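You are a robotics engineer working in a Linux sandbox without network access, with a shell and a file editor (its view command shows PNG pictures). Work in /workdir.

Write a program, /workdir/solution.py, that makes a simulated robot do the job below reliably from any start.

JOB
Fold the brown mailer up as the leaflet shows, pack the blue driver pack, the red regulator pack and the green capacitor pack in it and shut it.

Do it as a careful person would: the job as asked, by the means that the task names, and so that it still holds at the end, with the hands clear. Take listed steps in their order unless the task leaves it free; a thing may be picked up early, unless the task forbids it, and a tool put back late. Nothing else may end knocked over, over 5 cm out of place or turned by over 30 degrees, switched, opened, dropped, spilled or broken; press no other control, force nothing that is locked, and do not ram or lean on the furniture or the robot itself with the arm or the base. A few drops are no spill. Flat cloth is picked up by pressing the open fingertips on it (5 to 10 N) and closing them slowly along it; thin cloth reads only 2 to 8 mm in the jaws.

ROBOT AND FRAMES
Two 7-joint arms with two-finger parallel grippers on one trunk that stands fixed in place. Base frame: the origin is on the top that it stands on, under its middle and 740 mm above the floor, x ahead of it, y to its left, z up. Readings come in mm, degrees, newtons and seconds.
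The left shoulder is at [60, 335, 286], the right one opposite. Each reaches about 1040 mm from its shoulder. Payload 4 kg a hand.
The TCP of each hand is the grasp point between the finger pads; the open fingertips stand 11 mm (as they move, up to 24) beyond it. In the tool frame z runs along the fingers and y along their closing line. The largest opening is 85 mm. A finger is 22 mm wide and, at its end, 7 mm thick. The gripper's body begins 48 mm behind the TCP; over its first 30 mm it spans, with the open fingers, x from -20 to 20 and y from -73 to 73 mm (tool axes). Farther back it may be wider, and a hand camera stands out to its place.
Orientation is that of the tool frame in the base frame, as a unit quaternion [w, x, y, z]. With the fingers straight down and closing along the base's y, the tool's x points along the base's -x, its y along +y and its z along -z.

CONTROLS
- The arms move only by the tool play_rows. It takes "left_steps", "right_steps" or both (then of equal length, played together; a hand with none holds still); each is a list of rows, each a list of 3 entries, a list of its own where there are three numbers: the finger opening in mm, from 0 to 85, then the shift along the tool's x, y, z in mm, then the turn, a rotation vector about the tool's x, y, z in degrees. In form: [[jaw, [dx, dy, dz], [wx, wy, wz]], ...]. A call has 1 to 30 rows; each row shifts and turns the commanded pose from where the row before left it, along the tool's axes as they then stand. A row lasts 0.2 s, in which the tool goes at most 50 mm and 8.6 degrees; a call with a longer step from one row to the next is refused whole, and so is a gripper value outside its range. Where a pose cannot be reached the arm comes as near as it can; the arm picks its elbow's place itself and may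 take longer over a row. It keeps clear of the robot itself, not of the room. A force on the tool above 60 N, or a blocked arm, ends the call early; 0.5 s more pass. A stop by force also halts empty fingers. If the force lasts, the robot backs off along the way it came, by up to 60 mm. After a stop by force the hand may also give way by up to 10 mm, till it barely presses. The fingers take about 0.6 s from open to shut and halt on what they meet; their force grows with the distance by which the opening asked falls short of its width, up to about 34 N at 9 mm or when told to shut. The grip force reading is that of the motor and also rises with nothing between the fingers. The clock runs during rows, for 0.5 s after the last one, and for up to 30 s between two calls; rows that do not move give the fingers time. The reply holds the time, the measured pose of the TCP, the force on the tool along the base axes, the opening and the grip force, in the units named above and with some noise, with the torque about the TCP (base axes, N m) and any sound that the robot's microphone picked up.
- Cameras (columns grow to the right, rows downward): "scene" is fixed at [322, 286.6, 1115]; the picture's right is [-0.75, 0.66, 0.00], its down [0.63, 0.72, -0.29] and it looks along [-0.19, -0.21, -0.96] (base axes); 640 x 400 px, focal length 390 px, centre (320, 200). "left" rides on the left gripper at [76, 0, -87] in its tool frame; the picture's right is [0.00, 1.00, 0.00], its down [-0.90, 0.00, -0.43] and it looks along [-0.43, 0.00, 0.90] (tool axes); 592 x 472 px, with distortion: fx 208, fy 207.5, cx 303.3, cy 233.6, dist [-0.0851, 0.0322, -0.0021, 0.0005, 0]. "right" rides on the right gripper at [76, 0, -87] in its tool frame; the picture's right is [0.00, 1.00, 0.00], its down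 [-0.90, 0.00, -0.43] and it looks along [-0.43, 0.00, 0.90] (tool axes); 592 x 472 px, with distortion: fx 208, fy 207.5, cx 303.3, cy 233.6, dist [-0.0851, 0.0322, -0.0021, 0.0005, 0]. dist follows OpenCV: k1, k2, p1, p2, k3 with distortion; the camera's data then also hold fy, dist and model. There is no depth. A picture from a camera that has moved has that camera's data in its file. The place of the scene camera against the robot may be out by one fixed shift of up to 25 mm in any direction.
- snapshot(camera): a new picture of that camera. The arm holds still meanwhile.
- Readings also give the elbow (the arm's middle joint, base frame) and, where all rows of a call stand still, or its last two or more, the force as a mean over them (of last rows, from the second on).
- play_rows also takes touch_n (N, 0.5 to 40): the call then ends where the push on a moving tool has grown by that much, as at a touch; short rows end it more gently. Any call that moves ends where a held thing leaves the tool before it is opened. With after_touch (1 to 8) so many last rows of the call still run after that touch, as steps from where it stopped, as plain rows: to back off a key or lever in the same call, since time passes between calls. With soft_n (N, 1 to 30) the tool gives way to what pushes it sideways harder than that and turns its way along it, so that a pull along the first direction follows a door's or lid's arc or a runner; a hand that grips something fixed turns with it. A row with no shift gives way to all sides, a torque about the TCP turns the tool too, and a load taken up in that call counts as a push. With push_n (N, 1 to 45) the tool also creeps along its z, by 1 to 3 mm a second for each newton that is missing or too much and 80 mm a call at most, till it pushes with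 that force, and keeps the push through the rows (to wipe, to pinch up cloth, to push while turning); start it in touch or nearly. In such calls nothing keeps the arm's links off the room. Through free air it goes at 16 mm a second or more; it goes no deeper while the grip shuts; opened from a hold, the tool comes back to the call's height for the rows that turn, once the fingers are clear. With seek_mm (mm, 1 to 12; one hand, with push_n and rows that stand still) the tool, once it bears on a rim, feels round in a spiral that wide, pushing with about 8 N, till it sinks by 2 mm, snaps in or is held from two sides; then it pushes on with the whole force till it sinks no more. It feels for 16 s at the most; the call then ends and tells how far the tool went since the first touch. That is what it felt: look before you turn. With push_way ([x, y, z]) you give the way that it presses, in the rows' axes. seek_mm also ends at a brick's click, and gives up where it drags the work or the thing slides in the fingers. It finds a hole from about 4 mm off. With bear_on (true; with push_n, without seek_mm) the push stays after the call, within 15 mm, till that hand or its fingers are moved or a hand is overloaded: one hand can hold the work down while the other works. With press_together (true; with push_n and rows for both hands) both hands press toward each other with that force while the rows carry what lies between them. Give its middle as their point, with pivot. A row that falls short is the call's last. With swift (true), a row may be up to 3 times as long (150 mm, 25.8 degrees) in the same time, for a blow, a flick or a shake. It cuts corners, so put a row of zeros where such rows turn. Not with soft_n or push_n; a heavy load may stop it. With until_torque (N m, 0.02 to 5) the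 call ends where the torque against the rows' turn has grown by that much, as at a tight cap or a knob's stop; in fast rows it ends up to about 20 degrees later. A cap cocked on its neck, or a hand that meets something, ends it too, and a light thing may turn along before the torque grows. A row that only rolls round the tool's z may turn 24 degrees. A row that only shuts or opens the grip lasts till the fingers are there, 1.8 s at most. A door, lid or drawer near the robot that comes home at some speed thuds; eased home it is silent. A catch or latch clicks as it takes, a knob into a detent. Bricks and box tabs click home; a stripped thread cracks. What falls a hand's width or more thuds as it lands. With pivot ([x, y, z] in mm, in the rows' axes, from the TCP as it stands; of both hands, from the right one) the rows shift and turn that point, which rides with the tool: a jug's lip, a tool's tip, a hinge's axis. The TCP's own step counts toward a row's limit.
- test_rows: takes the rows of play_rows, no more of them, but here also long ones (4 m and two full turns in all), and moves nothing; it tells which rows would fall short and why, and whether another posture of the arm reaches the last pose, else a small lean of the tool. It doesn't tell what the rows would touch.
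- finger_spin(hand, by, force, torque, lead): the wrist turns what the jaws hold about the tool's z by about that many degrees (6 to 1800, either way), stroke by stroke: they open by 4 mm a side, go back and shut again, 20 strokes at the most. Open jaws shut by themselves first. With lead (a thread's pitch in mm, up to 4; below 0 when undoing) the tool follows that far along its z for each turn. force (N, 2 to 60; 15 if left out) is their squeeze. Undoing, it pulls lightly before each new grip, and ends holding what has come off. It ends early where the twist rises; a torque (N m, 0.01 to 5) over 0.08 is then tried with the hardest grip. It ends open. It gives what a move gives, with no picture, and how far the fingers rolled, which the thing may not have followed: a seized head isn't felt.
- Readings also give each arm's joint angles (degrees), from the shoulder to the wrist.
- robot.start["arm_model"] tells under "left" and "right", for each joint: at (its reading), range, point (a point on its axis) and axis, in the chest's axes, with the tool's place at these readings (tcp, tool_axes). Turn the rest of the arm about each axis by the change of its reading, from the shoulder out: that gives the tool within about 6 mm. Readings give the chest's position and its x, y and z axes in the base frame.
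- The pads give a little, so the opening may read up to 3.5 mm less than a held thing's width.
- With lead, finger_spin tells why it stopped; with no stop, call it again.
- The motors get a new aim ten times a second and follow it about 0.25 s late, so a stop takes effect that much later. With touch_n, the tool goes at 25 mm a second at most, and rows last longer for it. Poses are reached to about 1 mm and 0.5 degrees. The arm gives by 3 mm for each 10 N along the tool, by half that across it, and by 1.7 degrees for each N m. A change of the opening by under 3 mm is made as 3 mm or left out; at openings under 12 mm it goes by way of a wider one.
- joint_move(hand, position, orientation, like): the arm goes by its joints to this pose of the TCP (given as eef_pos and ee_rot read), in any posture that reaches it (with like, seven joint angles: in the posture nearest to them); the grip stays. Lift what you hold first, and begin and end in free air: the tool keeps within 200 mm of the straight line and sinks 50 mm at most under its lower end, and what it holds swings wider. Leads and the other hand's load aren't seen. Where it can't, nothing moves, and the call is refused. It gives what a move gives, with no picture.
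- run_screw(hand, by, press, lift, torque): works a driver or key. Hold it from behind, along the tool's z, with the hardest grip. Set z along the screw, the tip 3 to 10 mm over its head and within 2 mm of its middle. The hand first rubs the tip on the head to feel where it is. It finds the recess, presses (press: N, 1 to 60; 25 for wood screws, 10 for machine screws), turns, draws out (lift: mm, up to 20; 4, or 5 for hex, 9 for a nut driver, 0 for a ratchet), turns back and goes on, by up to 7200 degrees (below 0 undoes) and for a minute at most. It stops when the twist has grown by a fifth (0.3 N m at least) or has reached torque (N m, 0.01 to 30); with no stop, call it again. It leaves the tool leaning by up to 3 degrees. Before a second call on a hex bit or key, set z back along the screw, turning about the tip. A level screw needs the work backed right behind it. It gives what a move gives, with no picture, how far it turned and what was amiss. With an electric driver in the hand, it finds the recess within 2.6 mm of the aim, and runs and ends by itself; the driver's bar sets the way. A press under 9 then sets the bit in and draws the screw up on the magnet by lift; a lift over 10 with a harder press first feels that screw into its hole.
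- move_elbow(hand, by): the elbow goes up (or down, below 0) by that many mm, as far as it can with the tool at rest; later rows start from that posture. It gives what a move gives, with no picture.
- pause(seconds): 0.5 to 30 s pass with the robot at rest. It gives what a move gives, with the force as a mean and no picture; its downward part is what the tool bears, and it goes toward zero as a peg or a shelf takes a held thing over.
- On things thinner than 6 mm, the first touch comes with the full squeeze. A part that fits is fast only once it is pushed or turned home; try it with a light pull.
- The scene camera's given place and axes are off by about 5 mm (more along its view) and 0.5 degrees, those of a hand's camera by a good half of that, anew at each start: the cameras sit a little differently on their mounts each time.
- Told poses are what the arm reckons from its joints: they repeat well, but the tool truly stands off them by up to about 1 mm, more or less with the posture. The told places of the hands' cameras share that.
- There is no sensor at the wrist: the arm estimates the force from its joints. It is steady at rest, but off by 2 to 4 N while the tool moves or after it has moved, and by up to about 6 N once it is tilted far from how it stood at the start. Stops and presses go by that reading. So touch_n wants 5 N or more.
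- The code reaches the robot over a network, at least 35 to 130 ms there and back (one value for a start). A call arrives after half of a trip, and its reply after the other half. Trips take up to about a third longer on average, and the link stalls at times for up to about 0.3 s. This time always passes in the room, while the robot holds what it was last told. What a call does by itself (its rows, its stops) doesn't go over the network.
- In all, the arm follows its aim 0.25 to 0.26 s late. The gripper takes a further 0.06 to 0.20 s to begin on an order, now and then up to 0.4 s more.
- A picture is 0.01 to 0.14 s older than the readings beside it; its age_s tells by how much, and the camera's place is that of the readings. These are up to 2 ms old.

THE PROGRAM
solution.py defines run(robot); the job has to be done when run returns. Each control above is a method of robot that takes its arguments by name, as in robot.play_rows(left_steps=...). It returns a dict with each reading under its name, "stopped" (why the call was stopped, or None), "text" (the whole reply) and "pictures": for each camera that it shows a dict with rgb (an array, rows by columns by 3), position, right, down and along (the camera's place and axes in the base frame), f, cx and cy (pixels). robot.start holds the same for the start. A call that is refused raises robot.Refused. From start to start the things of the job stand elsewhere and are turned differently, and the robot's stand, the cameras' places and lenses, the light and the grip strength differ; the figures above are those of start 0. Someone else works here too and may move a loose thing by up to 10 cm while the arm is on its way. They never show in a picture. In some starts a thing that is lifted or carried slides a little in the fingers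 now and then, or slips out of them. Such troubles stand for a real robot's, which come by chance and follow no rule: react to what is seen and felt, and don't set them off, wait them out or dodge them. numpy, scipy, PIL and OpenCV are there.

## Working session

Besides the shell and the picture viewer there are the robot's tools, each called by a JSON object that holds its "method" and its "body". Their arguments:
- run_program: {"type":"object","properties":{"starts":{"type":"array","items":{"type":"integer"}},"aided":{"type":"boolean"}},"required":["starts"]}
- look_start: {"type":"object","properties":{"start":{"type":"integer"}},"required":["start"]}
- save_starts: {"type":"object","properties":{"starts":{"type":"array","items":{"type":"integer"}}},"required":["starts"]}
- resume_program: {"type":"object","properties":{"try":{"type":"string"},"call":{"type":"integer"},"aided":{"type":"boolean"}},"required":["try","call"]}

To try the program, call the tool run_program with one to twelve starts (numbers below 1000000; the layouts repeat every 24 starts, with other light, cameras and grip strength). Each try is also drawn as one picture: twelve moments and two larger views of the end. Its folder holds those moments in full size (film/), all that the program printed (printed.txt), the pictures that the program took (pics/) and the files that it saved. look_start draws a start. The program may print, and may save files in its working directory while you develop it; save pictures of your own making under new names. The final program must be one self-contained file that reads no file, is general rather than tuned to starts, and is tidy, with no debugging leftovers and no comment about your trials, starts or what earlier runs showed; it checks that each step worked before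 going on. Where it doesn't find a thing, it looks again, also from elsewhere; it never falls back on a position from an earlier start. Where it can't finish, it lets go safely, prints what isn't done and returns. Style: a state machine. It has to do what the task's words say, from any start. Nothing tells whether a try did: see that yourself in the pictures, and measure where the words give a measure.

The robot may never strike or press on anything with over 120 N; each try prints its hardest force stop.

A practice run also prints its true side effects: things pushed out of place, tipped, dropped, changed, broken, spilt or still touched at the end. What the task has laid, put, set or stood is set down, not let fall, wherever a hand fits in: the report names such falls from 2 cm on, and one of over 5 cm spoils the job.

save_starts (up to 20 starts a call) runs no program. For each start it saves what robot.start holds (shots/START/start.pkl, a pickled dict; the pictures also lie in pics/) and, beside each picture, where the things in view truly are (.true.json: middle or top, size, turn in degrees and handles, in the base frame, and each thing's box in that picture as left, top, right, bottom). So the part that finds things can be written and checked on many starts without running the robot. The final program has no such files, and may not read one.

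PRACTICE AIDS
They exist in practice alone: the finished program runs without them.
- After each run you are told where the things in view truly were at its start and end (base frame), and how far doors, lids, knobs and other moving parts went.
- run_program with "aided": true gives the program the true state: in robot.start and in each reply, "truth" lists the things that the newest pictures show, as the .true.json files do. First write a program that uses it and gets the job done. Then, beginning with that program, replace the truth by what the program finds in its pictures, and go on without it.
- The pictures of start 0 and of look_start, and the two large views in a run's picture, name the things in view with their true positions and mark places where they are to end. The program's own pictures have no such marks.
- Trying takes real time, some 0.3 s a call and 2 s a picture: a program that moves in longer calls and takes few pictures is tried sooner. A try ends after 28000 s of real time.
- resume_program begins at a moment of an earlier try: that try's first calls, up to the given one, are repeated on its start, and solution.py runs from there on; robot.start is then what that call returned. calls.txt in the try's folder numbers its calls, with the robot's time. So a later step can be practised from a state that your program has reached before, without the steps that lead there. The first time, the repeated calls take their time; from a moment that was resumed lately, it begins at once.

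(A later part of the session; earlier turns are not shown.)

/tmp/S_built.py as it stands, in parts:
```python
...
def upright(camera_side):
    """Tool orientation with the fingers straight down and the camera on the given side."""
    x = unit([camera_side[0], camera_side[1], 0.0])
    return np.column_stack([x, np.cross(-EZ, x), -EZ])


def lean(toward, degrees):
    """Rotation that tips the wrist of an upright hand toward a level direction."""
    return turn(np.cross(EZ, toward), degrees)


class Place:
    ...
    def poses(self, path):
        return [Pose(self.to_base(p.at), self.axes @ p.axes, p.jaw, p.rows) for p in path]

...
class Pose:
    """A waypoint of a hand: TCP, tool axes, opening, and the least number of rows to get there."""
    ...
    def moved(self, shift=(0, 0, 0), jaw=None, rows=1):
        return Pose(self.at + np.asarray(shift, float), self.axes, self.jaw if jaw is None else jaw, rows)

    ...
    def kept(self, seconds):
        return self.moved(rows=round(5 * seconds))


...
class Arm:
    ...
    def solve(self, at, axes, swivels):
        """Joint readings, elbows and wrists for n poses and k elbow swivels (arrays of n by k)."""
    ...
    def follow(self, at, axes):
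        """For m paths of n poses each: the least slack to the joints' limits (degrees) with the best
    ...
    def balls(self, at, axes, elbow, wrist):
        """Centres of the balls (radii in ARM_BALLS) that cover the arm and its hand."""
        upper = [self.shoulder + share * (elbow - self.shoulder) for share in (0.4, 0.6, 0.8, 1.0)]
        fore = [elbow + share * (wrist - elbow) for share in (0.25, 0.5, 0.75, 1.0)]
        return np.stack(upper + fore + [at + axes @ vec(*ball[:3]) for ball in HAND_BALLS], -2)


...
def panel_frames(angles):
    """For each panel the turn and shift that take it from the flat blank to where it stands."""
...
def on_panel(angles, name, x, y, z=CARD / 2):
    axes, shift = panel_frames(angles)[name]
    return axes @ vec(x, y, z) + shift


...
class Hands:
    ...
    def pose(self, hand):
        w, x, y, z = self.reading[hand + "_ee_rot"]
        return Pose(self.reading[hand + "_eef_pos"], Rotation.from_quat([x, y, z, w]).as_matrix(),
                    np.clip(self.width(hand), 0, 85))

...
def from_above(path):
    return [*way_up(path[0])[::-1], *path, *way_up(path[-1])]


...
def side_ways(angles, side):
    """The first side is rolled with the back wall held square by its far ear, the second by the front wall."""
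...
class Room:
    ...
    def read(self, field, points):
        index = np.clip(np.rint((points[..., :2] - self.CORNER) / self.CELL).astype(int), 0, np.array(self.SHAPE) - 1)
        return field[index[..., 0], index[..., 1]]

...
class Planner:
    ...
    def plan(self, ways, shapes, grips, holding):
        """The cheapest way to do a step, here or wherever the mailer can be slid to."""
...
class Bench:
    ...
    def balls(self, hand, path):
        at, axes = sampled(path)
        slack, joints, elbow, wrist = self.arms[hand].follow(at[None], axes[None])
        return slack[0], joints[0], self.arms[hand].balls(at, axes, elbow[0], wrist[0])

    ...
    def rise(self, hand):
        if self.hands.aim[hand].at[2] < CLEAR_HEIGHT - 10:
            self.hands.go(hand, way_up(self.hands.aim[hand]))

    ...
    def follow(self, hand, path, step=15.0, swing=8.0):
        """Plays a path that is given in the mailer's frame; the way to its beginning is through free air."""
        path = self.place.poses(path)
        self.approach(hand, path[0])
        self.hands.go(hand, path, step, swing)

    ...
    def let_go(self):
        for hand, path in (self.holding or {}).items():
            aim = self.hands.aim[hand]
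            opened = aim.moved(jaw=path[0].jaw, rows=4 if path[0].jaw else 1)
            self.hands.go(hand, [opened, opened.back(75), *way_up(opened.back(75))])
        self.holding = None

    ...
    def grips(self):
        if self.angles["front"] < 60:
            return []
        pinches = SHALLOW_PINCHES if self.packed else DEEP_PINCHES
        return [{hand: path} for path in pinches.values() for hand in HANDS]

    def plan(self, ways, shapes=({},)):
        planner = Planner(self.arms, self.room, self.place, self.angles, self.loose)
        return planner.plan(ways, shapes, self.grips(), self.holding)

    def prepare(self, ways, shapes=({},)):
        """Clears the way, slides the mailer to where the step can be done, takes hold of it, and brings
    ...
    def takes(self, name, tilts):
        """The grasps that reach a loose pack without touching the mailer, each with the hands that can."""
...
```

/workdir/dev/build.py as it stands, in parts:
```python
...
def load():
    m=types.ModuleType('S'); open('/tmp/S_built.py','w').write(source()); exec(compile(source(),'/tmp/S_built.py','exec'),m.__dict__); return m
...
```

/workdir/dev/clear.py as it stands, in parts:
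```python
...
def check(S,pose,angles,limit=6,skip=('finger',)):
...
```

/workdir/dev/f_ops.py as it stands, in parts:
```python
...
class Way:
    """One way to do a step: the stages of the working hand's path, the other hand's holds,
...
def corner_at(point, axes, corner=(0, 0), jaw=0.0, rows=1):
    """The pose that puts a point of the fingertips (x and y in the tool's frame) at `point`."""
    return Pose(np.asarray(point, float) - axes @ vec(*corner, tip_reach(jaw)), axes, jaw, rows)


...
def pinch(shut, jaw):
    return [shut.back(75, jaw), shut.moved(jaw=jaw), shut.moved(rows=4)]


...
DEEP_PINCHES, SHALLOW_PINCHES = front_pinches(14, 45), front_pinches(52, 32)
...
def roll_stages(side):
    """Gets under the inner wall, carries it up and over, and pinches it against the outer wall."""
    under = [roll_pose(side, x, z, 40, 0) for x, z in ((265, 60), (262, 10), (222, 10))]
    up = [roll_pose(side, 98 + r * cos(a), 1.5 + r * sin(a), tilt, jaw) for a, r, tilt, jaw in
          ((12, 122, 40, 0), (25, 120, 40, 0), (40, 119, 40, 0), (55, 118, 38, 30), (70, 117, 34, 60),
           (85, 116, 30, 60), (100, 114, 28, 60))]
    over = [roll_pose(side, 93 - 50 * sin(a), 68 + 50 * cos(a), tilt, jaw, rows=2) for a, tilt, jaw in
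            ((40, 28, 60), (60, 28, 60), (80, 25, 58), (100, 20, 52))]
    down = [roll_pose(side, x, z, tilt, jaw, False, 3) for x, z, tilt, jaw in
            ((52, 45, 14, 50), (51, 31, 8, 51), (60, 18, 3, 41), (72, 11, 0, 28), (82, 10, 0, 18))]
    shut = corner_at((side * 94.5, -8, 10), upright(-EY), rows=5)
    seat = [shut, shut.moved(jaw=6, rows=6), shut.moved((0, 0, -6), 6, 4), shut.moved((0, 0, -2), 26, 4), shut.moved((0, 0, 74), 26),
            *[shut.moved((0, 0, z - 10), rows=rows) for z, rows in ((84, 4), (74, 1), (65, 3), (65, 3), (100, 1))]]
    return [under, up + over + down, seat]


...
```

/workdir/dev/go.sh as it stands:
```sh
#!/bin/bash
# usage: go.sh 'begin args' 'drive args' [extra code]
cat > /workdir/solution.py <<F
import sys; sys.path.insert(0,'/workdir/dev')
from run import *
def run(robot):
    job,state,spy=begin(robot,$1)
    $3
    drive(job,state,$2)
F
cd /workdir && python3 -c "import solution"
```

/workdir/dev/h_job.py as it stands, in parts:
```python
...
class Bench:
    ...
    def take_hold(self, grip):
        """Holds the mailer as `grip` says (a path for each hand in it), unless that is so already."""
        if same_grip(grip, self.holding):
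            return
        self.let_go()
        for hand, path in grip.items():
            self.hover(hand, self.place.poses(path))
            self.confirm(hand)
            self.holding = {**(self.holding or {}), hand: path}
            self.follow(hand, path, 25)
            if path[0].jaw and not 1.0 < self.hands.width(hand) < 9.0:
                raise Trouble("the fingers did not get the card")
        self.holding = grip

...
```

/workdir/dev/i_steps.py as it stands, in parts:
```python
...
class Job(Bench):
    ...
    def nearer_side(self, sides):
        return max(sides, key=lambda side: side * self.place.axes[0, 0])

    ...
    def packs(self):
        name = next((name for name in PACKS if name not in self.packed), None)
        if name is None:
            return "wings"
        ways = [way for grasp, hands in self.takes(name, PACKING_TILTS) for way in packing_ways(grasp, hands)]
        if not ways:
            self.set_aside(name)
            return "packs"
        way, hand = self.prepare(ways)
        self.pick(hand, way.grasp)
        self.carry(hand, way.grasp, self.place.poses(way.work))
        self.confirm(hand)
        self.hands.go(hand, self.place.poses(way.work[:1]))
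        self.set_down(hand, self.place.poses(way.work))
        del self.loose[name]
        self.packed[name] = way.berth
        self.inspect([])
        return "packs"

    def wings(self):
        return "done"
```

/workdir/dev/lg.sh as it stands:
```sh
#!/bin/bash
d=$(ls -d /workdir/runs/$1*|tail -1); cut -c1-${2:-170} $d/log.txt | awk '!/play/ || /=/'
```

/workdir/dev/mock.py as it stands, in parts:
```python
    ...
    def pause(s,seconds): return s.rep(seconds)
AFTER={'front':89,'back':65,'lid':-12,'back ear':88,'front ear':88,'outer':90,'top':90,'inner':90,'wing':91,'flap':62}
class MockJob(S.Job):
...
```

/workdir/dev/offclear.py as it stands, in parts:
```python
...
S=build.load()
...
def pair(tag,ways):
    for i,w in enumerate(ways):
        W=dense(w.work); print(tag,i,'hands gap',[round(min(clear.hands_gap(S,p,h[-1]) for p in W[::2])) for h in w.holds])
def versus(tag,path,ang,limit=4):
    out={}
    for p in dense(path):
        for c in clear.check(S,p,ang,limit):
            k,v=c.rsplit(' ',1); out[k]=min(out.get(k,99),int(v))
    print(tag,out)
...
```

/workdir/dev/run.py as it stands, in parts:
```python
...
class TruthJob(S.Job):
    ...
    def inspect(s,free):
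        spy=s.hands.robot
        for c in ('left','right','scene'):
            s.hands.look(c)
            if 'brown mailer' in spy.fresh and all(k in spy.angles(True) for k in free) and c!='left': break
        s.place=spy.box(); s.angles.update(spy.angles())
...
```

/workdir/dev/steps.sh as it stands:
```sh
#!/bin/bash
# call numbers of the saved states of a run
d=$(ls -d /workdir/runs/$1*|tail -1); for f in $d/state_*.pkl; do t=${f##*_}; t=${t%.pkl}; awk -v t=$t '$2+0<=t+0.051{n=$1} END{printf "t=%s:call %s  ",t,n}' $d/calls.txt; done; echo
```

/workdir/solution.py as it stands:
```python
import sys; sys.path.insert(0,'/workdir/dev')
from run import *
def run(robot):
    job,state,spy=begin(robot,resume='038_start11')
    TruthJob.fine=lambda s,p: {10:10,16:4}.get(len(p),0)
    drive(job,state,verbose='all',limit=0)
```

```bash
cd /workdir && python3 - <<'E'
import re
p='dev/f_ops.py'; s=open(p).read()
old=s[s.index("    seat = [shut, shut.moved(jaw=6"):s.index("    return [under, up + over + down, seat]")]
s=s.replace(old,"""    seat = [shut, shut.moved(jaw=6, rows=6), shut.moved((0, 0, -7), 6, 4), shut.moved((0, 0, -2), 26, 4),
            shut.moved((0, 0, 74), 26)]
""")
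s+='''

def with_panel(angles, name, path):
    """Poses given on the flat blank, carried along with one of its panels."""
    axes, shift = panel_frames(angles)[name]
    return [Pose(axes @ pose.at + shift, axes @ pose.axes, pose.jaw, pose.rows) for pose in path]


def edgewise(side, slope, camera):
    """Tool axes for straddling the flat blank from one side of its far end."""
    z, x = vec(-side * cos(slope), -sin(slope), 0), camera * vec(-side * sin(slope), cos(slope), 0)
    return np.column_stack([x, np.cross(z, x), z])


def far_pinches(side):
    return [grip for (x, _, tilt), grip in SHALLOW_PINCHES.items() if x * side < 0 and tilt != 0]


def flap_ways(angles):
    """Takes the tuck flap by a corner and turns it round its crease."""
    ways = []
    for side, slope, camera in product((1, -1), (20, 45), (1, -1)):
        shut = corner_at((58 * side, 275, CARD / 2), edgewise(side, slope, camera))
        take = with_panel(angles, "flap", pinch(shut, 45))
        over, back = ([with_panel({**angles, "flap": a}, "flap", [shut])[0] for a in np.linspace(start, end, count)[1:]]
                      for start, end, count in ((angles["flap"], 116, 13), (116, 70, 6)))
        opened = back[-1].moved(jaw=35, rows=4)
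        stages = [take, [*over, over[-1].kept(5), *back, opened, opened.back(75)]]
        ways += [Way(stages, [grip]) for grip in far_pinches(side)]
    return ways


def wing_ways(angles, side, fold):
    """One finger swings the wing round its crease, and squeezes it toward the other, which is behind the lid."""
    ways = []
    for slope, camera in product((30, 45), (1, -1)):
        axes = edgewise(side, slope, camera)

        def at(angle, jaw=None, rows=1, radius=42):
            out, normal = vec(side * cos(angle), 0, sin(angle)), vec(-side * sin(angle), 0, cos(angle))
            point = vec(side * WING_CREASE, 185, CARD / 2) + radius * out - CARD / 2 * normal
            jaw = point[2] if jaw is None else jaw
            edge = np.sign(axes[2, 1]) * (jaw / 2 + FINGER_THICKNESS * (angle < 90))
            return corner_at(point, axes, (camera * FINGER_HALF_WIDTH, edge), jaw, rows)

        sweep = [at(a, 60) for a in (-20, 0, 20, 40, 60, 80, 100)] + [at(a, jaw, 2) for a, jaw in ((115, 48), (130, 38))]
        squeeze = [at(fold - 8, rows=2), at(fold, rows=2), at(fold, rows=33)]
        leave = [at(130, 38, 2), at(115, 48, 2), at(100, 60, 2), at(75, 60, 2)]
        path = with_panel(angles, "lid", [sweep[0].back(60), *sweep, *squeeze, *leave, leave[-1].back(60)])
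        ways += [Way([path], [grip]) for grip in far_pinches(side)]
    return ways


def lid_pose(angles, camera, lid, tilt, jaw, short=35, rows=1):
    """One fingertip on the lid, so far short of the flap's crease, and the other ahead of it."""
    axes = lean(EY, tilt) @ upright(camera * EX)
    point = on_panel({**angles, "lid": lid}, "lid", 0, 241 - short, 0)
    return corner_at(point, axes, (0, np.sign(axes[1, 1]) * jaw / 2), jaw, rows)


def wedge_pose(angles, camera, lid, flap):
    """One fingertip on the lid and one on the flap, which sets both their angles."""
    angles = {**angles, "lid": lid, "flap": flap}
    chord = on_panel(angles, "flap", 0, 241 + 38, 0) - on_panel(angles, "lid", 0, 241 - 35, 0)
    return lid_pose(angles, camera, lid, np.degrees(np.arctan2(chord[2], -chord[1])), np.linalg.norm(chord), rows=3)


def lid_ways(angles):
    """Brings the lid down with the flap held in behind the front wall, while the other hand bears on a side wall."""
    ways = []
    for side in (1, -1):
        camera = -side
        push = [lid_pose(angles, camera, *step) for step in
                ((min(angles["lid"], 0) - 15, 45, 85, 25), (0, 42, 85, 25), (15, 36, 85, 28), (30, 28, 85, 33))]
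        tuck = [wedge_pose(angles, camera, lid, flap) for lid, flap in
                ((33, 68), (39, 84), (45, 98), (50, 107), (54, 112), (60, 112), (65, 111))]
        shut = [lid_pose(angles, camera, lid, tilt, 80, rows=3) for lid, tilt in ((66, -20), (74, -12), (82, -5), (90, 0))]
        pressed = shut[-1].moved((0, 0, -5), rows=3)
        stages = [[push[0].back(60), *push], tuck, [*shut, pressed, pressed.kept(7), pressed.moved((0, 0, 50), rows=8)]]
        for tilt, turned in ((14, 1), (25, 1), (25, -1)):
            axes = lean(side * EX, tilt) @ upright(turned * side * EX)
            hold = [corner_at((side * 99, -14, 70 + lift), axes, (-5 * turned, 0), 55, rows) for lift, rows in ((60, 1), (7, 1), (-8, 3))]
            ways.append(Way(stages, [hold], feet=[(side * 80, -14)]))
    return ways
'''
open(p,'w').write(s)
p='dev/i_steps.py'; s=open(p).read()
s=s.replace('''            return "wings"
        ways = [way for grasp''','''            return "flap"
        ways = [way for grasp''')
s=s[:s.index("    def wings(self):")]+'''    def flap(self):
        if self.angles["flap"] > 55:
            return "wings"
        way, worker = self.prepare(flap_ways(self.angles))
        take, fold = way.stages
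        self.follow(worker, take, 20)
        self.follow(worker, fold, 20)
        self.rise(worker)
        self.inspect(["lid", "flap"])
        return "flap"

    def wings(self):
        sides = [side for side in (1, -1) if self.angles["wing", side] < 88]
        if not sides:
            return "lid"
        side = self.nearer_side(sides)
        way, worker = self.prepare(wing_ways(self.angles, side, 154))
        self.follow(worker, way.work)
        self.rise(worker)
        self.inspect(["lid", "flap", ("wing", side)])
        return "wings"

    def lid(self):
        if self.angles["lid"] > 84:
            return "done"
        way, worker = self.prepare(lid_ways(self.angles))
        for stage in way.stages:
            self.follow(worker, stage)
        self.rise(worker)
        self.let_go()
        self.inspect(["lid", "flap"])
        return "lid"
'''
open(p,'w').write(s)
E
cat > tmp/c1.py <<'E'
import sys; sys.path.insert(0,'/workdir/dev')
from offclear import *
ang={k:0.0 for k in S.PANELS}
for k in(1,-1):
    ang['back ear',k]=ang['front ear',k]=88
    ang.update({(n,k):90 for n in('outer','top','inner')})
ang.update(front=88,back=89,lid=-13)
ws=S.flap_ways(ang); pair('flap',ws[:12])
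for w in ws[:12:3]:
    versus('take',w.stages[0][:2],ang)
    for a,p in zip(np.linspace(0,116,13)[1:],w.stages[1]):
        c=[x for x in clear.check(S,p,{**ang,'flap':a},4) if 'finger/flap' not in x]
        if c: print('  ',round(a),c)
    versus('leave',w.stages[1][-2:],{**ang,'flap':68})
ang['flap']=68
ws=S.wing_ways(ang,1,154); pair('wing',ws)
for w in ws[::3]:
    for a,p in zip((0,0,0,20,40,60,80,100,115,130,146,154,154,130,115,100,91,91),w.work):
        print('  ',a,round(p.jaw),clear.check(S,p,{**ang,('wing',1):a},4),end='')
    print()
ang['wing',1]=ang['wing',-1]=91
ws=S.lid_ways(ang); pair('lid',ws[:3])
st=[(-13,68)]*2+[(0,68),(15,68),(30,68),(33,68),(39,84),(45,98),(50,107),(54,112),(60,112),(65,111),(66,106),(74,103),(82,97),(90,90)]
for (l,f),p in zip(st,ws[0].work):
    a={**ang,'lid':l,'flap':f}
    print(l,f,round(p.jaw),np.round(p.axes[:,2],2),'tip',S.on_panel(a,'flap',0,303,0).round(1),clear.check(S,p,a,5),[[c for c in clear.check(S,w.holds[0][1],a,5) if 'top' not in c and 'outer' not in c and 'inner' not in c and 'ear' not in c] for w in ws[:3]])
E
python3 tmp/c1.py
```

```text
flap 0 hands gap [86]
flap 1 hands gap [116]
flap 2 hands gap [90]
flap 3 hands gap [86]
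flap 4 hands gap [116]
flap 5 hands gap [90]
flap 6 hands gap [49]
flap 7 hands gap [91]
flap 8 hands gap [53]
flap 9 hands gap [76]
flap 10 hands gap [116]
flap 11 hands gap [81]
take {}
leave {'finger/flap': -5}
take {}
leave {'finger/flap': -5}
take {}
leave {'finger/flap': -4}
take {}
leave {'finger/flap': -4}
wing 0 hands gap [103]
wing 1 hands gap [116]
wing 2 hands gap [110]
wing 3 hands gap [103]
wing 4 hands gap [116]
wing 5 hands gap [110]
wing 6 hands gap [97]
wing 7 hands gap [116]
wing 8 hands gap [101]
wing 9 hands gap [97]
wing 10 hands gap [116]
wing 11 hands gap [101]
   0 60 []   0 60 []   0 60 ['finger/wing+1 -0']   20 60 ['finger/wing+1 1']   40 60 ['finger/wing+1 1']   60 60 ['finger/wing+1 1']   80 60 ['finger/wing+1 0']   100 60 ['finger/wing+1 0']   115 48 ['finger/wing+1 1']   130 38 ['finger/lid 3', 'finger/wing+1 1']   146 26 ['finger/lid -0', 'link/lid -0', 'finger/wing+1 -0', 'link/wing+1 -0']   154 21 ['finger/lid -0', 'link/lid -1', 'finger/wing+1 -0', 'link/wing+1 -1']   154 21 ['finger/lid -0', 'link/lid -1', 'finger/wing+1 -0', 'link/wing+1 -1']   130 38 ['finger/lid 3', 'finger/wing+1 1']   115 48 ['finger/wing+1 1']   100 60 ['finger/wing+1 0']   91 60 []   91 60 []
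   0 60 []   0 60 []   0 60 ['finger/wing+1 -0']   20 60 ['finger/wing+1 1']   40 60 ['finger/wing+1 1']   60 60 ['finger/wing+1 1']   80 60 ['finger/wing+1 0']   100 60 ['finger/wing+1 0']   115 48 ['finger/wing+1 1']   130 38 ['finger/lid 3', 'finger/wing+1 1']   146 26 ['finger/lid -0', 'link/lid -0', 'finger/wing+1 -0', 'link/wing+1 -0']   154 21 ['finger/lid -0', 'link/lid -1', 'finger/wing+1 -0', 'link/wing+1 -1']   154 21 ['finger/lid -0', 'link/lid -1', 'finger/wing+1 -0', 'link/wing+1 -1']   130 38 ['finger/lid 3', 'finger/wing+1 1']   115 48 ['finger/wing+1 1']   100 60 ['finger/wing+1 0']   91 60 []   91 60 []
   0 60 []   0 60 []   0 60 ['finger/wing+1 -0']   20 60 ['finger/wing+1 1']   40 60 ['finger/wing+1 1']   60 60 ['finger/wing+1 1']   80 60 ['finger/wing+1 0']   100 60 ['finger/wing+1 0']   115 48 ['finger/wing+1 1']   130 38 ['finger/lid 3', 'link/lid 2', 'finger/wing+1 1', 'link/wing+1 2']   146 26 ['finger/lid -0', 'link/lid -3', 'finger/wing+1 0', 'link/wing+1 -3']   154 21 ['finger/lid -0', 'link/lid -3', 'finger/wing+1 -0', 'link/wing+1 -3']   154 21 ['finger/lid -0', 'link/lid -3', 'finger/wing+1 -0', 'link/wing+1 -3']   130 38 ['finger/lid 3', 'link/lid 2', 'finger/wing+1 1', 'link/wing+1 2']   115 48 ['finger/wing+1 1']   100 60 ['finger/wing+1 0']   91 60 []   91 60 []
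   0 60 []   0 60 []   0 60 ['finger/wing+1 -0']   20 60 ['finger/wing+1 1']   40 60 ['finger/wing+1 1']   60 60 ['finger/wing+1 1']   80 60 ['finger/wing+1 0']   100 60 ['finger/wing+1 0']   115 48 ['finger/wing+1 1']   130 38 ['finger/lid 3', 'link/lid 2', 'finger/wing+1 1', 'link/wing+1 2']   146 26 ['finger/lid -0', 'link/lid -3', 'finger/wing+1 0', 'link/wing+1 -3']   154 21 ['finger/lid -0', 'link/lid -3', 'finger/wing+1 -0', 'link/wing+1 -3']   154 21 ['finger/lid -0', 'link/lid -3', 'finger/wing+1 -0', 'link/wing+1 -3']   130 38 ['finger/lid 3', 'link/lid 2', 'finger/wing+1 1', 'link/wing+1 2']   115 48 ['finger/wing+1 1']   100 60 ['finger/wing+1 0']   91 60 []   91 60 []
lid 0 hands gap [18]
lid 1 hands gap [39]
lid 2 hands gap [1]
-13 68 85 [ 0.   -0.71 -0.71] tip [  0.   38.7 217.7] [] [[], [], []]
-13 68 85 [ 0.   -0.71 -0.71] tip [  0.   38.7 217.7] ['finger/flap -4'] [[], [], []]
0 68 85 [ 0.   -0.67 -0.74] tip [  0.    5.7 209.1] ['finger/lid -0'] [['box/flap 4'], [], ['camera/flap -3']]
15 68 85 [ 0.   -0.59 -0.81] tip [  0.  -28.8 190.2] ['finger/lid 1'] [['box/flap -4'], [], []]
30 68 85 [ 0.   -0.47 -0.88] tip [  0.  -57.3 163. ] ['finger/lid 1'] [[], [], []]
33 68 62 [ 0.   -0.38 -0.92] tip [  0.  -62.1 156.7] ['finger/lid 0', 'finger/flap 1'] [[], [], []]
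39 84 56 [ 0.   -0.14 -0.99] tip [  0.  -64.  127.5] ['finger/lid 0', 'finger/flap 1'] [[], [], []]
45 98 50 [ 0.   0.1 -1. ] tip [  0.  -59.1 103.3] ['finger/lid 0', 'finger/flap 1'] [[], [], []]
50 107 46 [ 0.    0.27 -0.96] tip [  0.  -53.2  87.9] ['finger/lid 0', 'finger/flap 1'] [[], [], []]
54 112 43 [ 0.    0.38 -0.93] tip [  0.  -49.2  78.2] ['finger/lid 0', 'finger/flap 1'] [[], [], []]
60 112 43 [ 0.    0.47 -0.88] tip [  0.  -49.6  66.7] ['finger/lid 0', 'finger/flap 1'] [['finger/wing+1 5'], [], []]
65 111 44 [ 0.    0.54 -0.84] tip [  0.  -50.1  57.3] ['finger/lid -0', 'finger/flap 1'] [['finger/wing+1 5'], [], []]
66 106 80 [ 0.    0.34 -0.94] tip [  0.  -55.2  56.1] ['finger/lid -0'] [['finger/wing+1 5'], [], []]
74 103 80 [ 0.    0.21 -0.98] tip [  0.  -55.6  40.4] ['finger/lid -0'] [['finger/wing+1 5'], [], []]
82 97 80 [ 0.    0.09 -1.  ] tip [  0.  -57.1  24.6] ['finger/lid 0'] [['finger/wing+1 5'], [], []]
90 90 80 [ 0.  0. -1.] tip [  0.  -57.4   8.5] ['finger/lid 0'] [[], [], []]
```

```bash
cd /workdir && python3 - <<'E'
p='dev/f_ops.py'; s=open(p).read()
s=s.replace('((min(angles["lid"], 0) - 15, 45, 85, 25)','((min(angles["lid"], 0) - 8, 42, 85, 22)')
s=s.replace('''        for tilt, turned in ((14, 1), (25, 1), (25, -1)):
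            axes = lean(side * EX, tilt) @ upright(turned * side * EX)
            hold = [corner_at((side * 99, -14, 70 + lift), axes, (-5 * turned, 0), 55, rows) for lift, rows in ((60, 1), (7, 1), (-8, 3))]
''','''        for tilt in (20, 30):
            axes = lean(side * EX, tilt) @ upright(side * EX)
            hold = [corner_at((side * 99, -14, 70 + lift), axes, (-5, 0), 55, rows) for lift, rows in ((60, 1), (7, 1), (-8, 3))]
''')
open(p,'w').write(s)
p='dev/mock.py'; s=open(p).read()
s=s.replace("'flap':62}","'flap':67}")
open(p,'w').write(s)
E
time python3 dev/mock.py 11 0 17 22
```

```text
 0 t=464 calls=126 cpu=53  fr:l2 ba:l1*1(201,98,-34) ea:l0*1(201,98,34)H[b>150,600] ea:r0*1(221,-122,131) si:r1*1(221,-82,131) si:l2*1(261,-302,86) pa:l0*1(261,-202,94) TROUBLE(packs) the green pack cannot be moved
11 t=602 calls=168 cpu=136  fr:r1 ba:l1*1(359,-272,-1) ea:r0*1(359,-232,-54) ea:l2*1(399,-212,-84) si:r0*1(379,-212,-76) si:r0*1(359,-212,112) pa:r0 pa:r0H pa:r0H fl:l6*1(359,-252,89) wi:l3*1(359,-252,66) wi:r3*1(359,-232,104) li:r0*1(359,-172,172) TROUBLE(lid) the fingers did not get the card
17 t=557 calls=159 cpu=132  fr:r2 ba:r5*1(308,-1,-178) ea:l0*1(308,-1,-148) ea:r0*2(408,39,-80) si:r0*1(348,-161,-66) si:l1*1(388,79,-110) pa:l0 pa:r0 pa:r0H fl:r3*1(408,79,-88) wi:r0 wi:l0 li:l2*1(368,79,2) TROUBLE(lid) the fingers did not get the card
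22 t=757 calls=203 cpu=93  fr:r1[b>30,-540] ba:r5*1(216,-113,-149) ea:r1*1(216,-113,144) ea:l0*1(216,67,24) si:l1*1(216,107,46) si:r0*1(256,307,98)J[r>60,120] pa:l0H[g>180,-480] pa:r0*1(256,207,98) pa:r1J fl:l3*1(216,127,61) wi:l9*1(216,187,38) wi:l9*1(136,187,38) TROUBLE(lid) no place was found where the arms can do this
real	3m58.585s
user	6m32.626s
sys	0m21.321s
```

```bash
cd /workdir && python3 - <<'E'
p='dev/h_job.py'; s=open(p).read()
s=s.replace("if path[0].jaw and not 1.0","if path[-1].jaw < path[0].jaw and not 1.0")
open(p,'w').write(s)
E
dev/go.sh "resume='038_start11'" "verbose=('flap','wings','lid'),limit=3" "TruthJob.fine=lambda s,p: {18:16,7:7}.get(len(p),0)"
```

```text
(no output)
```

{"method": "resume_program", "body": {"try": "038_start11", "call": 96, "aided": true}}

```text
start 11: the program ran to its end; ended at 578 s after 72 calls; force stops 0; side effects: none; picture: runs/041_start11/film.png
truly, at the start (base frame, mm): brown mailer middle [339.0, -232.0, 2.0], turned 74.0 degrees; blue driver pack middle [101.0, -596.0, 11.0], turned -9.0 degrees; brown mailer inside top [335.0, -231.0, 3.0], turned 74.0 degrees; red regulator pack middle [211.0, 110.0, 11.0], turned -47.0 degrees; green capacitor pack middle [168.0, -468.0, 11.0], turned 17.0 degrees; brown mailer right front ear middle [459.0, -139.0, 2.0], turned to -0.0 degrees (shut 90.0, open 0.0); brown mailer left front ear middle [394.0, -373.0, 2.0], turned to -0.0 degrees (shut 90.0, open 0.0); brown mailer left inner wall middle [284.0, -429.0, 2.0], turned to 0.0 degrees (shut 90.0, open 0.0); brown mailer right inner wall middle [394.0, -34.0, 2.0], turned to 0.0 degrees (shut 90.0, open 0.0); brown mailer right wall top middle [384.0, -69.0, 2.0], turned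 to 0.0 degrees (shut 90.0, open 0.0); brown mailer left wall top middle [294.0, -394.0, 2.0], turned to 0.0 degrees (shut 90.0, open 0.0); brown mailer right outer wall middle [374.0, -104.0, 2.0], turned to -0.0 degrees (shut 90.0, open 0.0); brown mailer left outer wall middle [304.0, -359.0, 2.0], turned to -0.0 degrees (shut 90.0, open 0.0); brown mailer front wall middle [428.0, -256.0, 2.0], turned to 0.0 degrees (shut 90.0, open 0.0); brown mailer left back ear middle [219.0, -324.0, 2.0], turned to 0.0 degrees (shut 90.0, open 0.0); brown mailer right back ear middle [284.0, -90.0, 2.0], turned to 0.0 degrees (shut 90.0, open 0.0)
truly, at the end (base frame, mm): brown mailer middle [342.0, -227.0, 2.0], turned 113.0 degrees; blue driver pack middle [101.0, -596.0, 11.0], turned -9.0 degrees; brown mailer inside top [339.0, -228.0, 3.0], turned 113.0 degrees; red regulator pack middle [355.0, -255.0, 14.0], turned 23.0 degrees; green capacitor pack middle [168.0, -468.0, 11.0], turned 17.0 degrees; brown mailer left lid wing middle [321.0, -358.0, 125.0], turned to 0.9 degrees (shut 90.0, open 0.0); brown mailer back wall middle [288.0, -250.0, 35.0], turned to 90.2 degrees (shut 90.0, open 0.0); brown mailer lid middle [277.0, -255.0, 125.0], turned to -13.0 degrees (shut 90.0, open 0.0); brown mailer left outer wall middle [381.0, -317.0, 35.0], turned to 89.7 degrees (shut 90.0, open 0.0); brown mailer left wall top middle [380.0, -314.0, 69.0], turned to 80.5 degrees (shut 90.0, open 0.0); brown mailer left inner wall middle [378.0, -311.0, 37.0], turned to 98.8 degrees (shut 90.0, open 0.0); brown mailer tuck flap middle [259.0, -262.0, 210.0], turned to 0.9 degrees (shut 90.0, open 0.0); leaflet middle [-114.0, -475.0, 133.0], turned 93.0 degrees; brown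 mailer right lid wing middle [233.0, -151.0, 125.0], turned to 0.0 degrees (shut 90.0, open 0.0); brown mailer front wall middle [397.0, -204.0, 35.0], turned to 89.3 degrees (shut 90.0, open 0.0); card divider middle [286.0, 400.0, 48.0], turned 90.0 degrees
truly, parts that move: brown mailer right front ear turns from 90 (shut) to 0 (open) degrees: -0 at the start, -0 to 89.9 on the way, 89.5 at the end; brown mailer left front ear turns from 90 (shut) to 0 (open) degrees: -0 at the start, -0 to 89.7 on the way, 89.5 at the end; brown mailer left inner wall turns from 90 (shut) to 0 (open) degrees: 0 at the start, 0 to 98.8 on the way, 98.8 at the end; brown mailer right inner wall turns from 90 (shut) to 0 (open) degrees: 0 at the start, 0 to 97.9 on the way, 97.9 at the end; brown mailer right wall top turns from 90 (shut) to 0 (open) degrees: 0 at the start, 0 to 99.3 on the way, 81.4 at the end; brown mailer left wall top turns from 90 (shut) to 0 (open) degrees: 0 at the start, 0 to 99.1 on the way, 80.5 at the end; brown mailer right outer wall turns from 90 (shut) to 0 (open) degrees: -0 at the start, -0 to 90.3 on the way, 89.6 at the end; brown mailer left outer wall turns from 90 (shut) to 0 (open) degrees: -0 at the start, -0 to 90.1 on the way, 89.7 at the end
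```

```bash
cd /workdir; dev/lg.sh 041 200; dev/steps.sh 041; cat runs/041*/printed.txt | tail
```

```text
resume /workdir/runs/038_start11/state_0338.6.pkl 338.6
338.6 == sides  |398,-240,2 y-85 t0| F=88 B=58 L=-13 T=1 fe-=88 be-=88 t-=1 i-=1 w-=1 fe+=90 be+=85
   plan 0s: ('way 0 by right', [], [])
   stopped 400: stopped in row 6 (right hand): the held thing left the tool; the commanded pose is now the measured one
   >>408 heard: click, click
413.9 == sides  |400,-246,2 y-82 t0| F=88 B=90 L=-13 T=1 fe-=88 be-=88 i-=1 w-=1 fe+=90 be+=90 o+=90 t+=81 i+=98 tab[90.2  1.6]
   plan 23s: ('way 0 by right', [(['right'], '(340.0, -226.0, -247.0 deg)')], [])
   >>517 heard: click, click
523.0 == sides  |342,-225,2 y113 t0| F=89 B=90 L=-13 T=1 fe-=90 be-=90 o-=90 t-=80 i-=99 w-=1 fe+=90 be+=90 o+=90 t+=81 i+=98 tab[90.2  1.6] tab[-90.3   1.7]
523.0 == packs  |342,-225,2 y113 t0| F=89 B=90 L=-13 T=1 fe-=90 be-=90 o-=90 t-=80 i-=99 w-=1 fe+=90 be+=90 o+=90 t+=81 i+=98 tab[90.2  1.6] tab[-90.3   1.7]
   plan 0s: ('way 0 by right', [], [])
   stopped 550: stopped in row 6 (right hand): the force on the tool changed by as much as was asked; the commanded pose now lies on the row's line, as far along as t
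554.2 == packs  |342,-227,2 y113 t0| F=89 B=90 L=-13 T=1 fe-=90 be-=90 o-=90 t-=80 i-=99 w-=1 fe+=90 be+=90 o+=90 t+=81 i+=98 tab[90.2  1.6] tab[-90.3   1.7]
   plan 10s: ('way 0 by right', [], [])
   >>578 right hand out of reach, approached as far as the arm can: row 5 (row 5: joint 3, 7 at its end (1 is at the shoulder); short by 20.0 mm and 0.0 degrees)
TROUBLE the fingers did not get the green pack
577.9 at R[-157 242 54] F[0 -1 0] g66 |342,-227,2 y113 t0| 
577.9 == end packs  |342,-227,2 y113 t0| F=89 B=90 L=-13 T=1 fe-=90 be-=90 o-=90 t-=80 i-=99 w-=1 fe+=90 be+=90 o+=90 t+=81 i+=98 tab[90.2  1.6] tab[-90.3   1.7]
t=0338.6:call 96  t=0413.9:call 119  t=0523.0:call 146  t=0554.2:call 162  t=0577.9:call 168  
```

View /workdir/runs/041_start11/film.png

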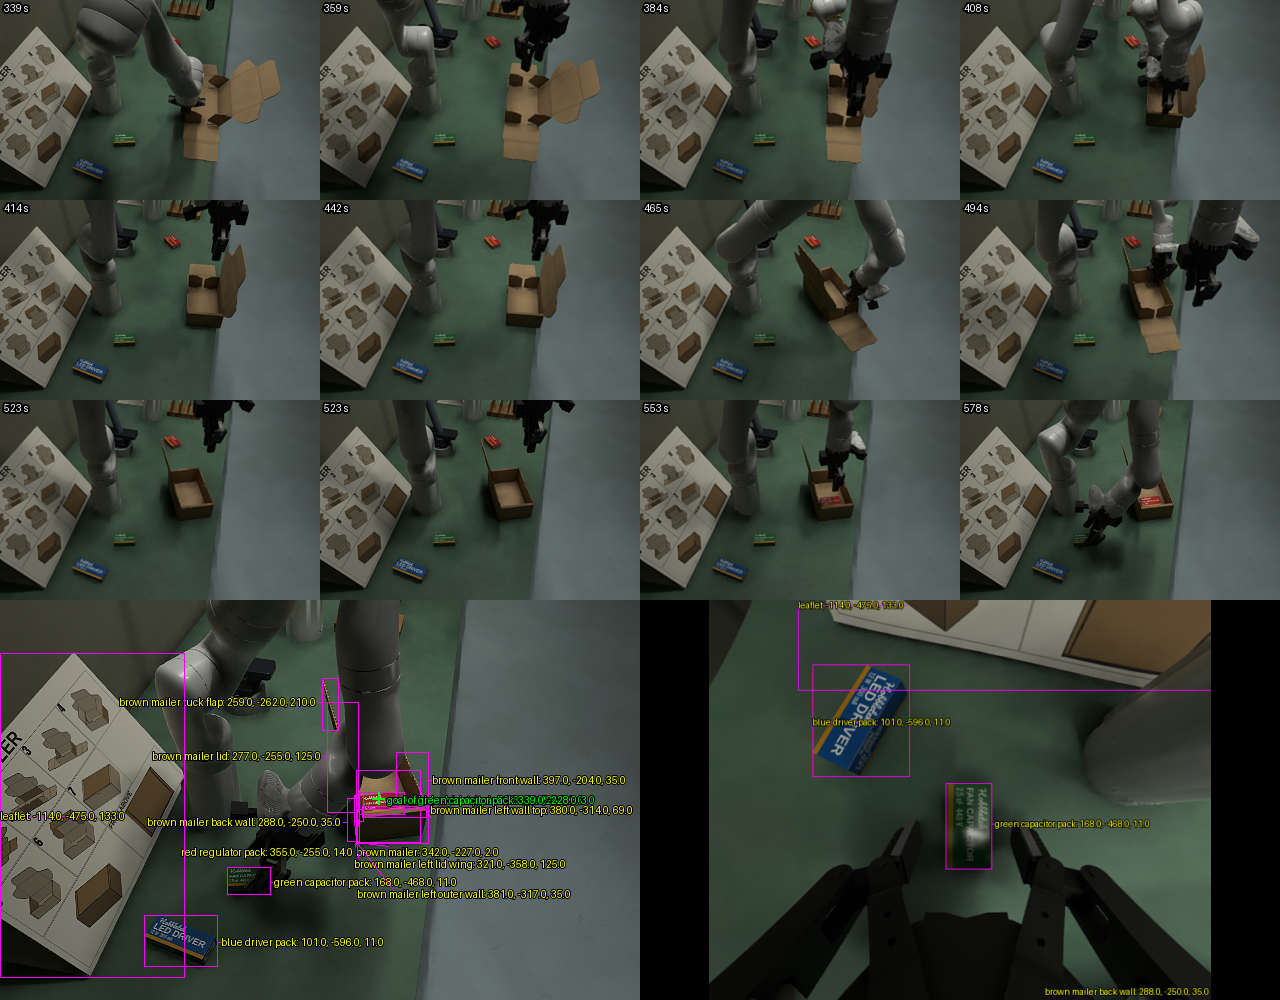

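```bash
cd /workdir && tail -12 runs/041*/calls.txt | cut -c1-260; python3 - <<'E'
import sys,glob,pickle; sys.path.insert(0,'dev')
from run import *
for f in sorted(glob.glob('runs/041*/pic_05[5-9]*.pkl'))+sorted(glob.glob('runs/041*/state_0577*')):
    d=pickle.load(open(f,'rb')); r=d['reading'] if isinstance(d,dict) else d[5]
    print(f,np.round(r['right_joint angles']),np.round(r['right_eef_pos']),np.round(r['right_elbow']))
st=pickle.load(open('shots/11/start.pkl','rb')); arm=S.Arm('right',st)
from scipy.spatial.transform import Rotation as Ro
w,x,y,z=r['right_ee_rot']; R=Ro.from_quat([x,y,z,w]).as_matrix(); print(R.round(2).tolist())
j,e,w=arm.solve(np.array([r['right_eef_pos']]),R[None],S.SWIVELS); print(j[0],e[0],w[0,0])
E
```

```text
157 545.9 s snapshot
158 546.7 s play_rows
159 547.9 s play_rows
160 550.0 s play_rows
161 552.6 s play_rows
162 554.2 s play_rows
163 554.3 s snapshot
164 554.4 s snapshot
165 573.0 s joint_move
166 576.2 s play_rows
167 576.3 s snapshot
168 577.9 s play_rows
runs/041_start11/pic_0554.2_left.pkl [ -0.  -0. -14. 103.  -0.  77.  10.] [ 354. -256.  330.] [  55. -336.  707.]
runs/041_start11/pic_0554.2_right.pkl [ -0.  -0. -14. 103.  -0.  77.  10.] [ 354. -256.  330.] [  55. -336.  707.]
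runs/041_start11/pic_0576.2_right.pkl [ 131.  -24.  145.  133.   33.   63. -175.] [ 180. -465.  144.] [ 183. -444.  672.]
runs/041_start11/state_0577.9.pkl [ 154.  -37.  176.  136.   35.   41. -176.] [ 181. -466.   54.] [ 294. -421.  624.]
[[-0.8, -0.29, -0.52], [-0.24, 0.96, -0.16], [0.54, 0.0, -0.84]]
[[ -49.   45.  -45.  135.   50.   60.  157.]
 [ -35.   39.  -24.  135.   42.   49.  170.]
 [ -17.   36.   -0.  135.   28.   40. -173.]
 [   1.   39.   24.  135.    9.   35. -149.]
 [  14.   45.   45.  135.  -13.   36. -123.]] [[ 256. -555.  582.]
 [ 276. -482.  614.]
 [ 299. -404.  624.]
 [ 324. -327.  614.]
 [ 349. -255.  582.]] [ 342. -418.  313.]
```

```bash
cd /workdir && python3 - <<'E'
import sys,glob,pickle,time; sys.path.insert(0,'dev')
from run import *
d,key,aim,state,truth,rep=pickle.load(open(glob.glob('runs/041*/state_0554*')[0],'rb'))
job=S.Job.__new__(S.Job); job.__dict__.update(d); job.holding=None
for g,h in job.takes('green',S.PACKING_TILTS):
    p=S.from_above(job.loose['green'].poses(g.take))
    for hh in h:
        sl,j,b=job.balls(hh,p); print(g.tilt,g.camera,hh,round(sl),j[0],j[len(j)//2])
import cProfile,pstats
d,key,aim,state,truth,rep=pickle.load(open(glob.glob('runs/041*/state_0413*')[0],'rb'))
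job=S.Job.__new__(S.Job); job.__dict__.update(d); job.holding=None
pr=cProfile.Profile(); pr.enable(); _plan0=S.Planner(job.arms,job.room,job.place,job.angles,job.loose).plan(S.side_ways(job.angles,-1),[{("outer", -1): a} for a in (10, 40, 70)],job.grips(),None); pr.disable()
pstats.Stats(pr).sort_stats('tottime').print_stats(12)
E
```

```text
33 -1 right 11 [  99.   20.  160.  117.   -7.   82. -100.] [  -0.   43.   22.  136.    9.   31. -151.]
         605659 function calls (605611 primitive calls) in 22.022 seconds

   Ordered by: internal time
   List reduced from 312 to 12 due to restriction <12>

   ncalls  tottime  percall  cumtime  percall filename:lineno(function)
    26346    4.505    0.000    4.505    0.000 {method 'reduce' of 'numpy.ufunc' objects}
      214    4.500    0.021    7.475    0.035 /tmp/S_built.py:181(solve)
      630    2.543    0.004    2.543    0.004 {built-in method numpy._core._multiarray_umath.c_einsum}
      454    1.776    0.004    1.802    0.004 /tmp/S_built.py:765(post_gap)
      214    0.860    0.004    1.193    0.006 /tmp/S_built.py:235(balls)
      428    0.735    0.002    0.735    0.002 /tmp/S_built.py:37(wrap)
      231    0.722    0.003    2.462    0.011 /tmp/S_built.py:774(pack_gap)
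      340    0.718    0.002    1.070    0.003 /tmp/S_built.py:756(read)
      300    0.718    0.002    1.782    0.006 /tmp/S_built.py:247(gap)
      214    0.664    0.003    9.266    0.043 /tmp/S_built.py:210(follow)
      231    0.662    0.003    0.662    0.003 /tmp/S_built.py:63(from_base)
```

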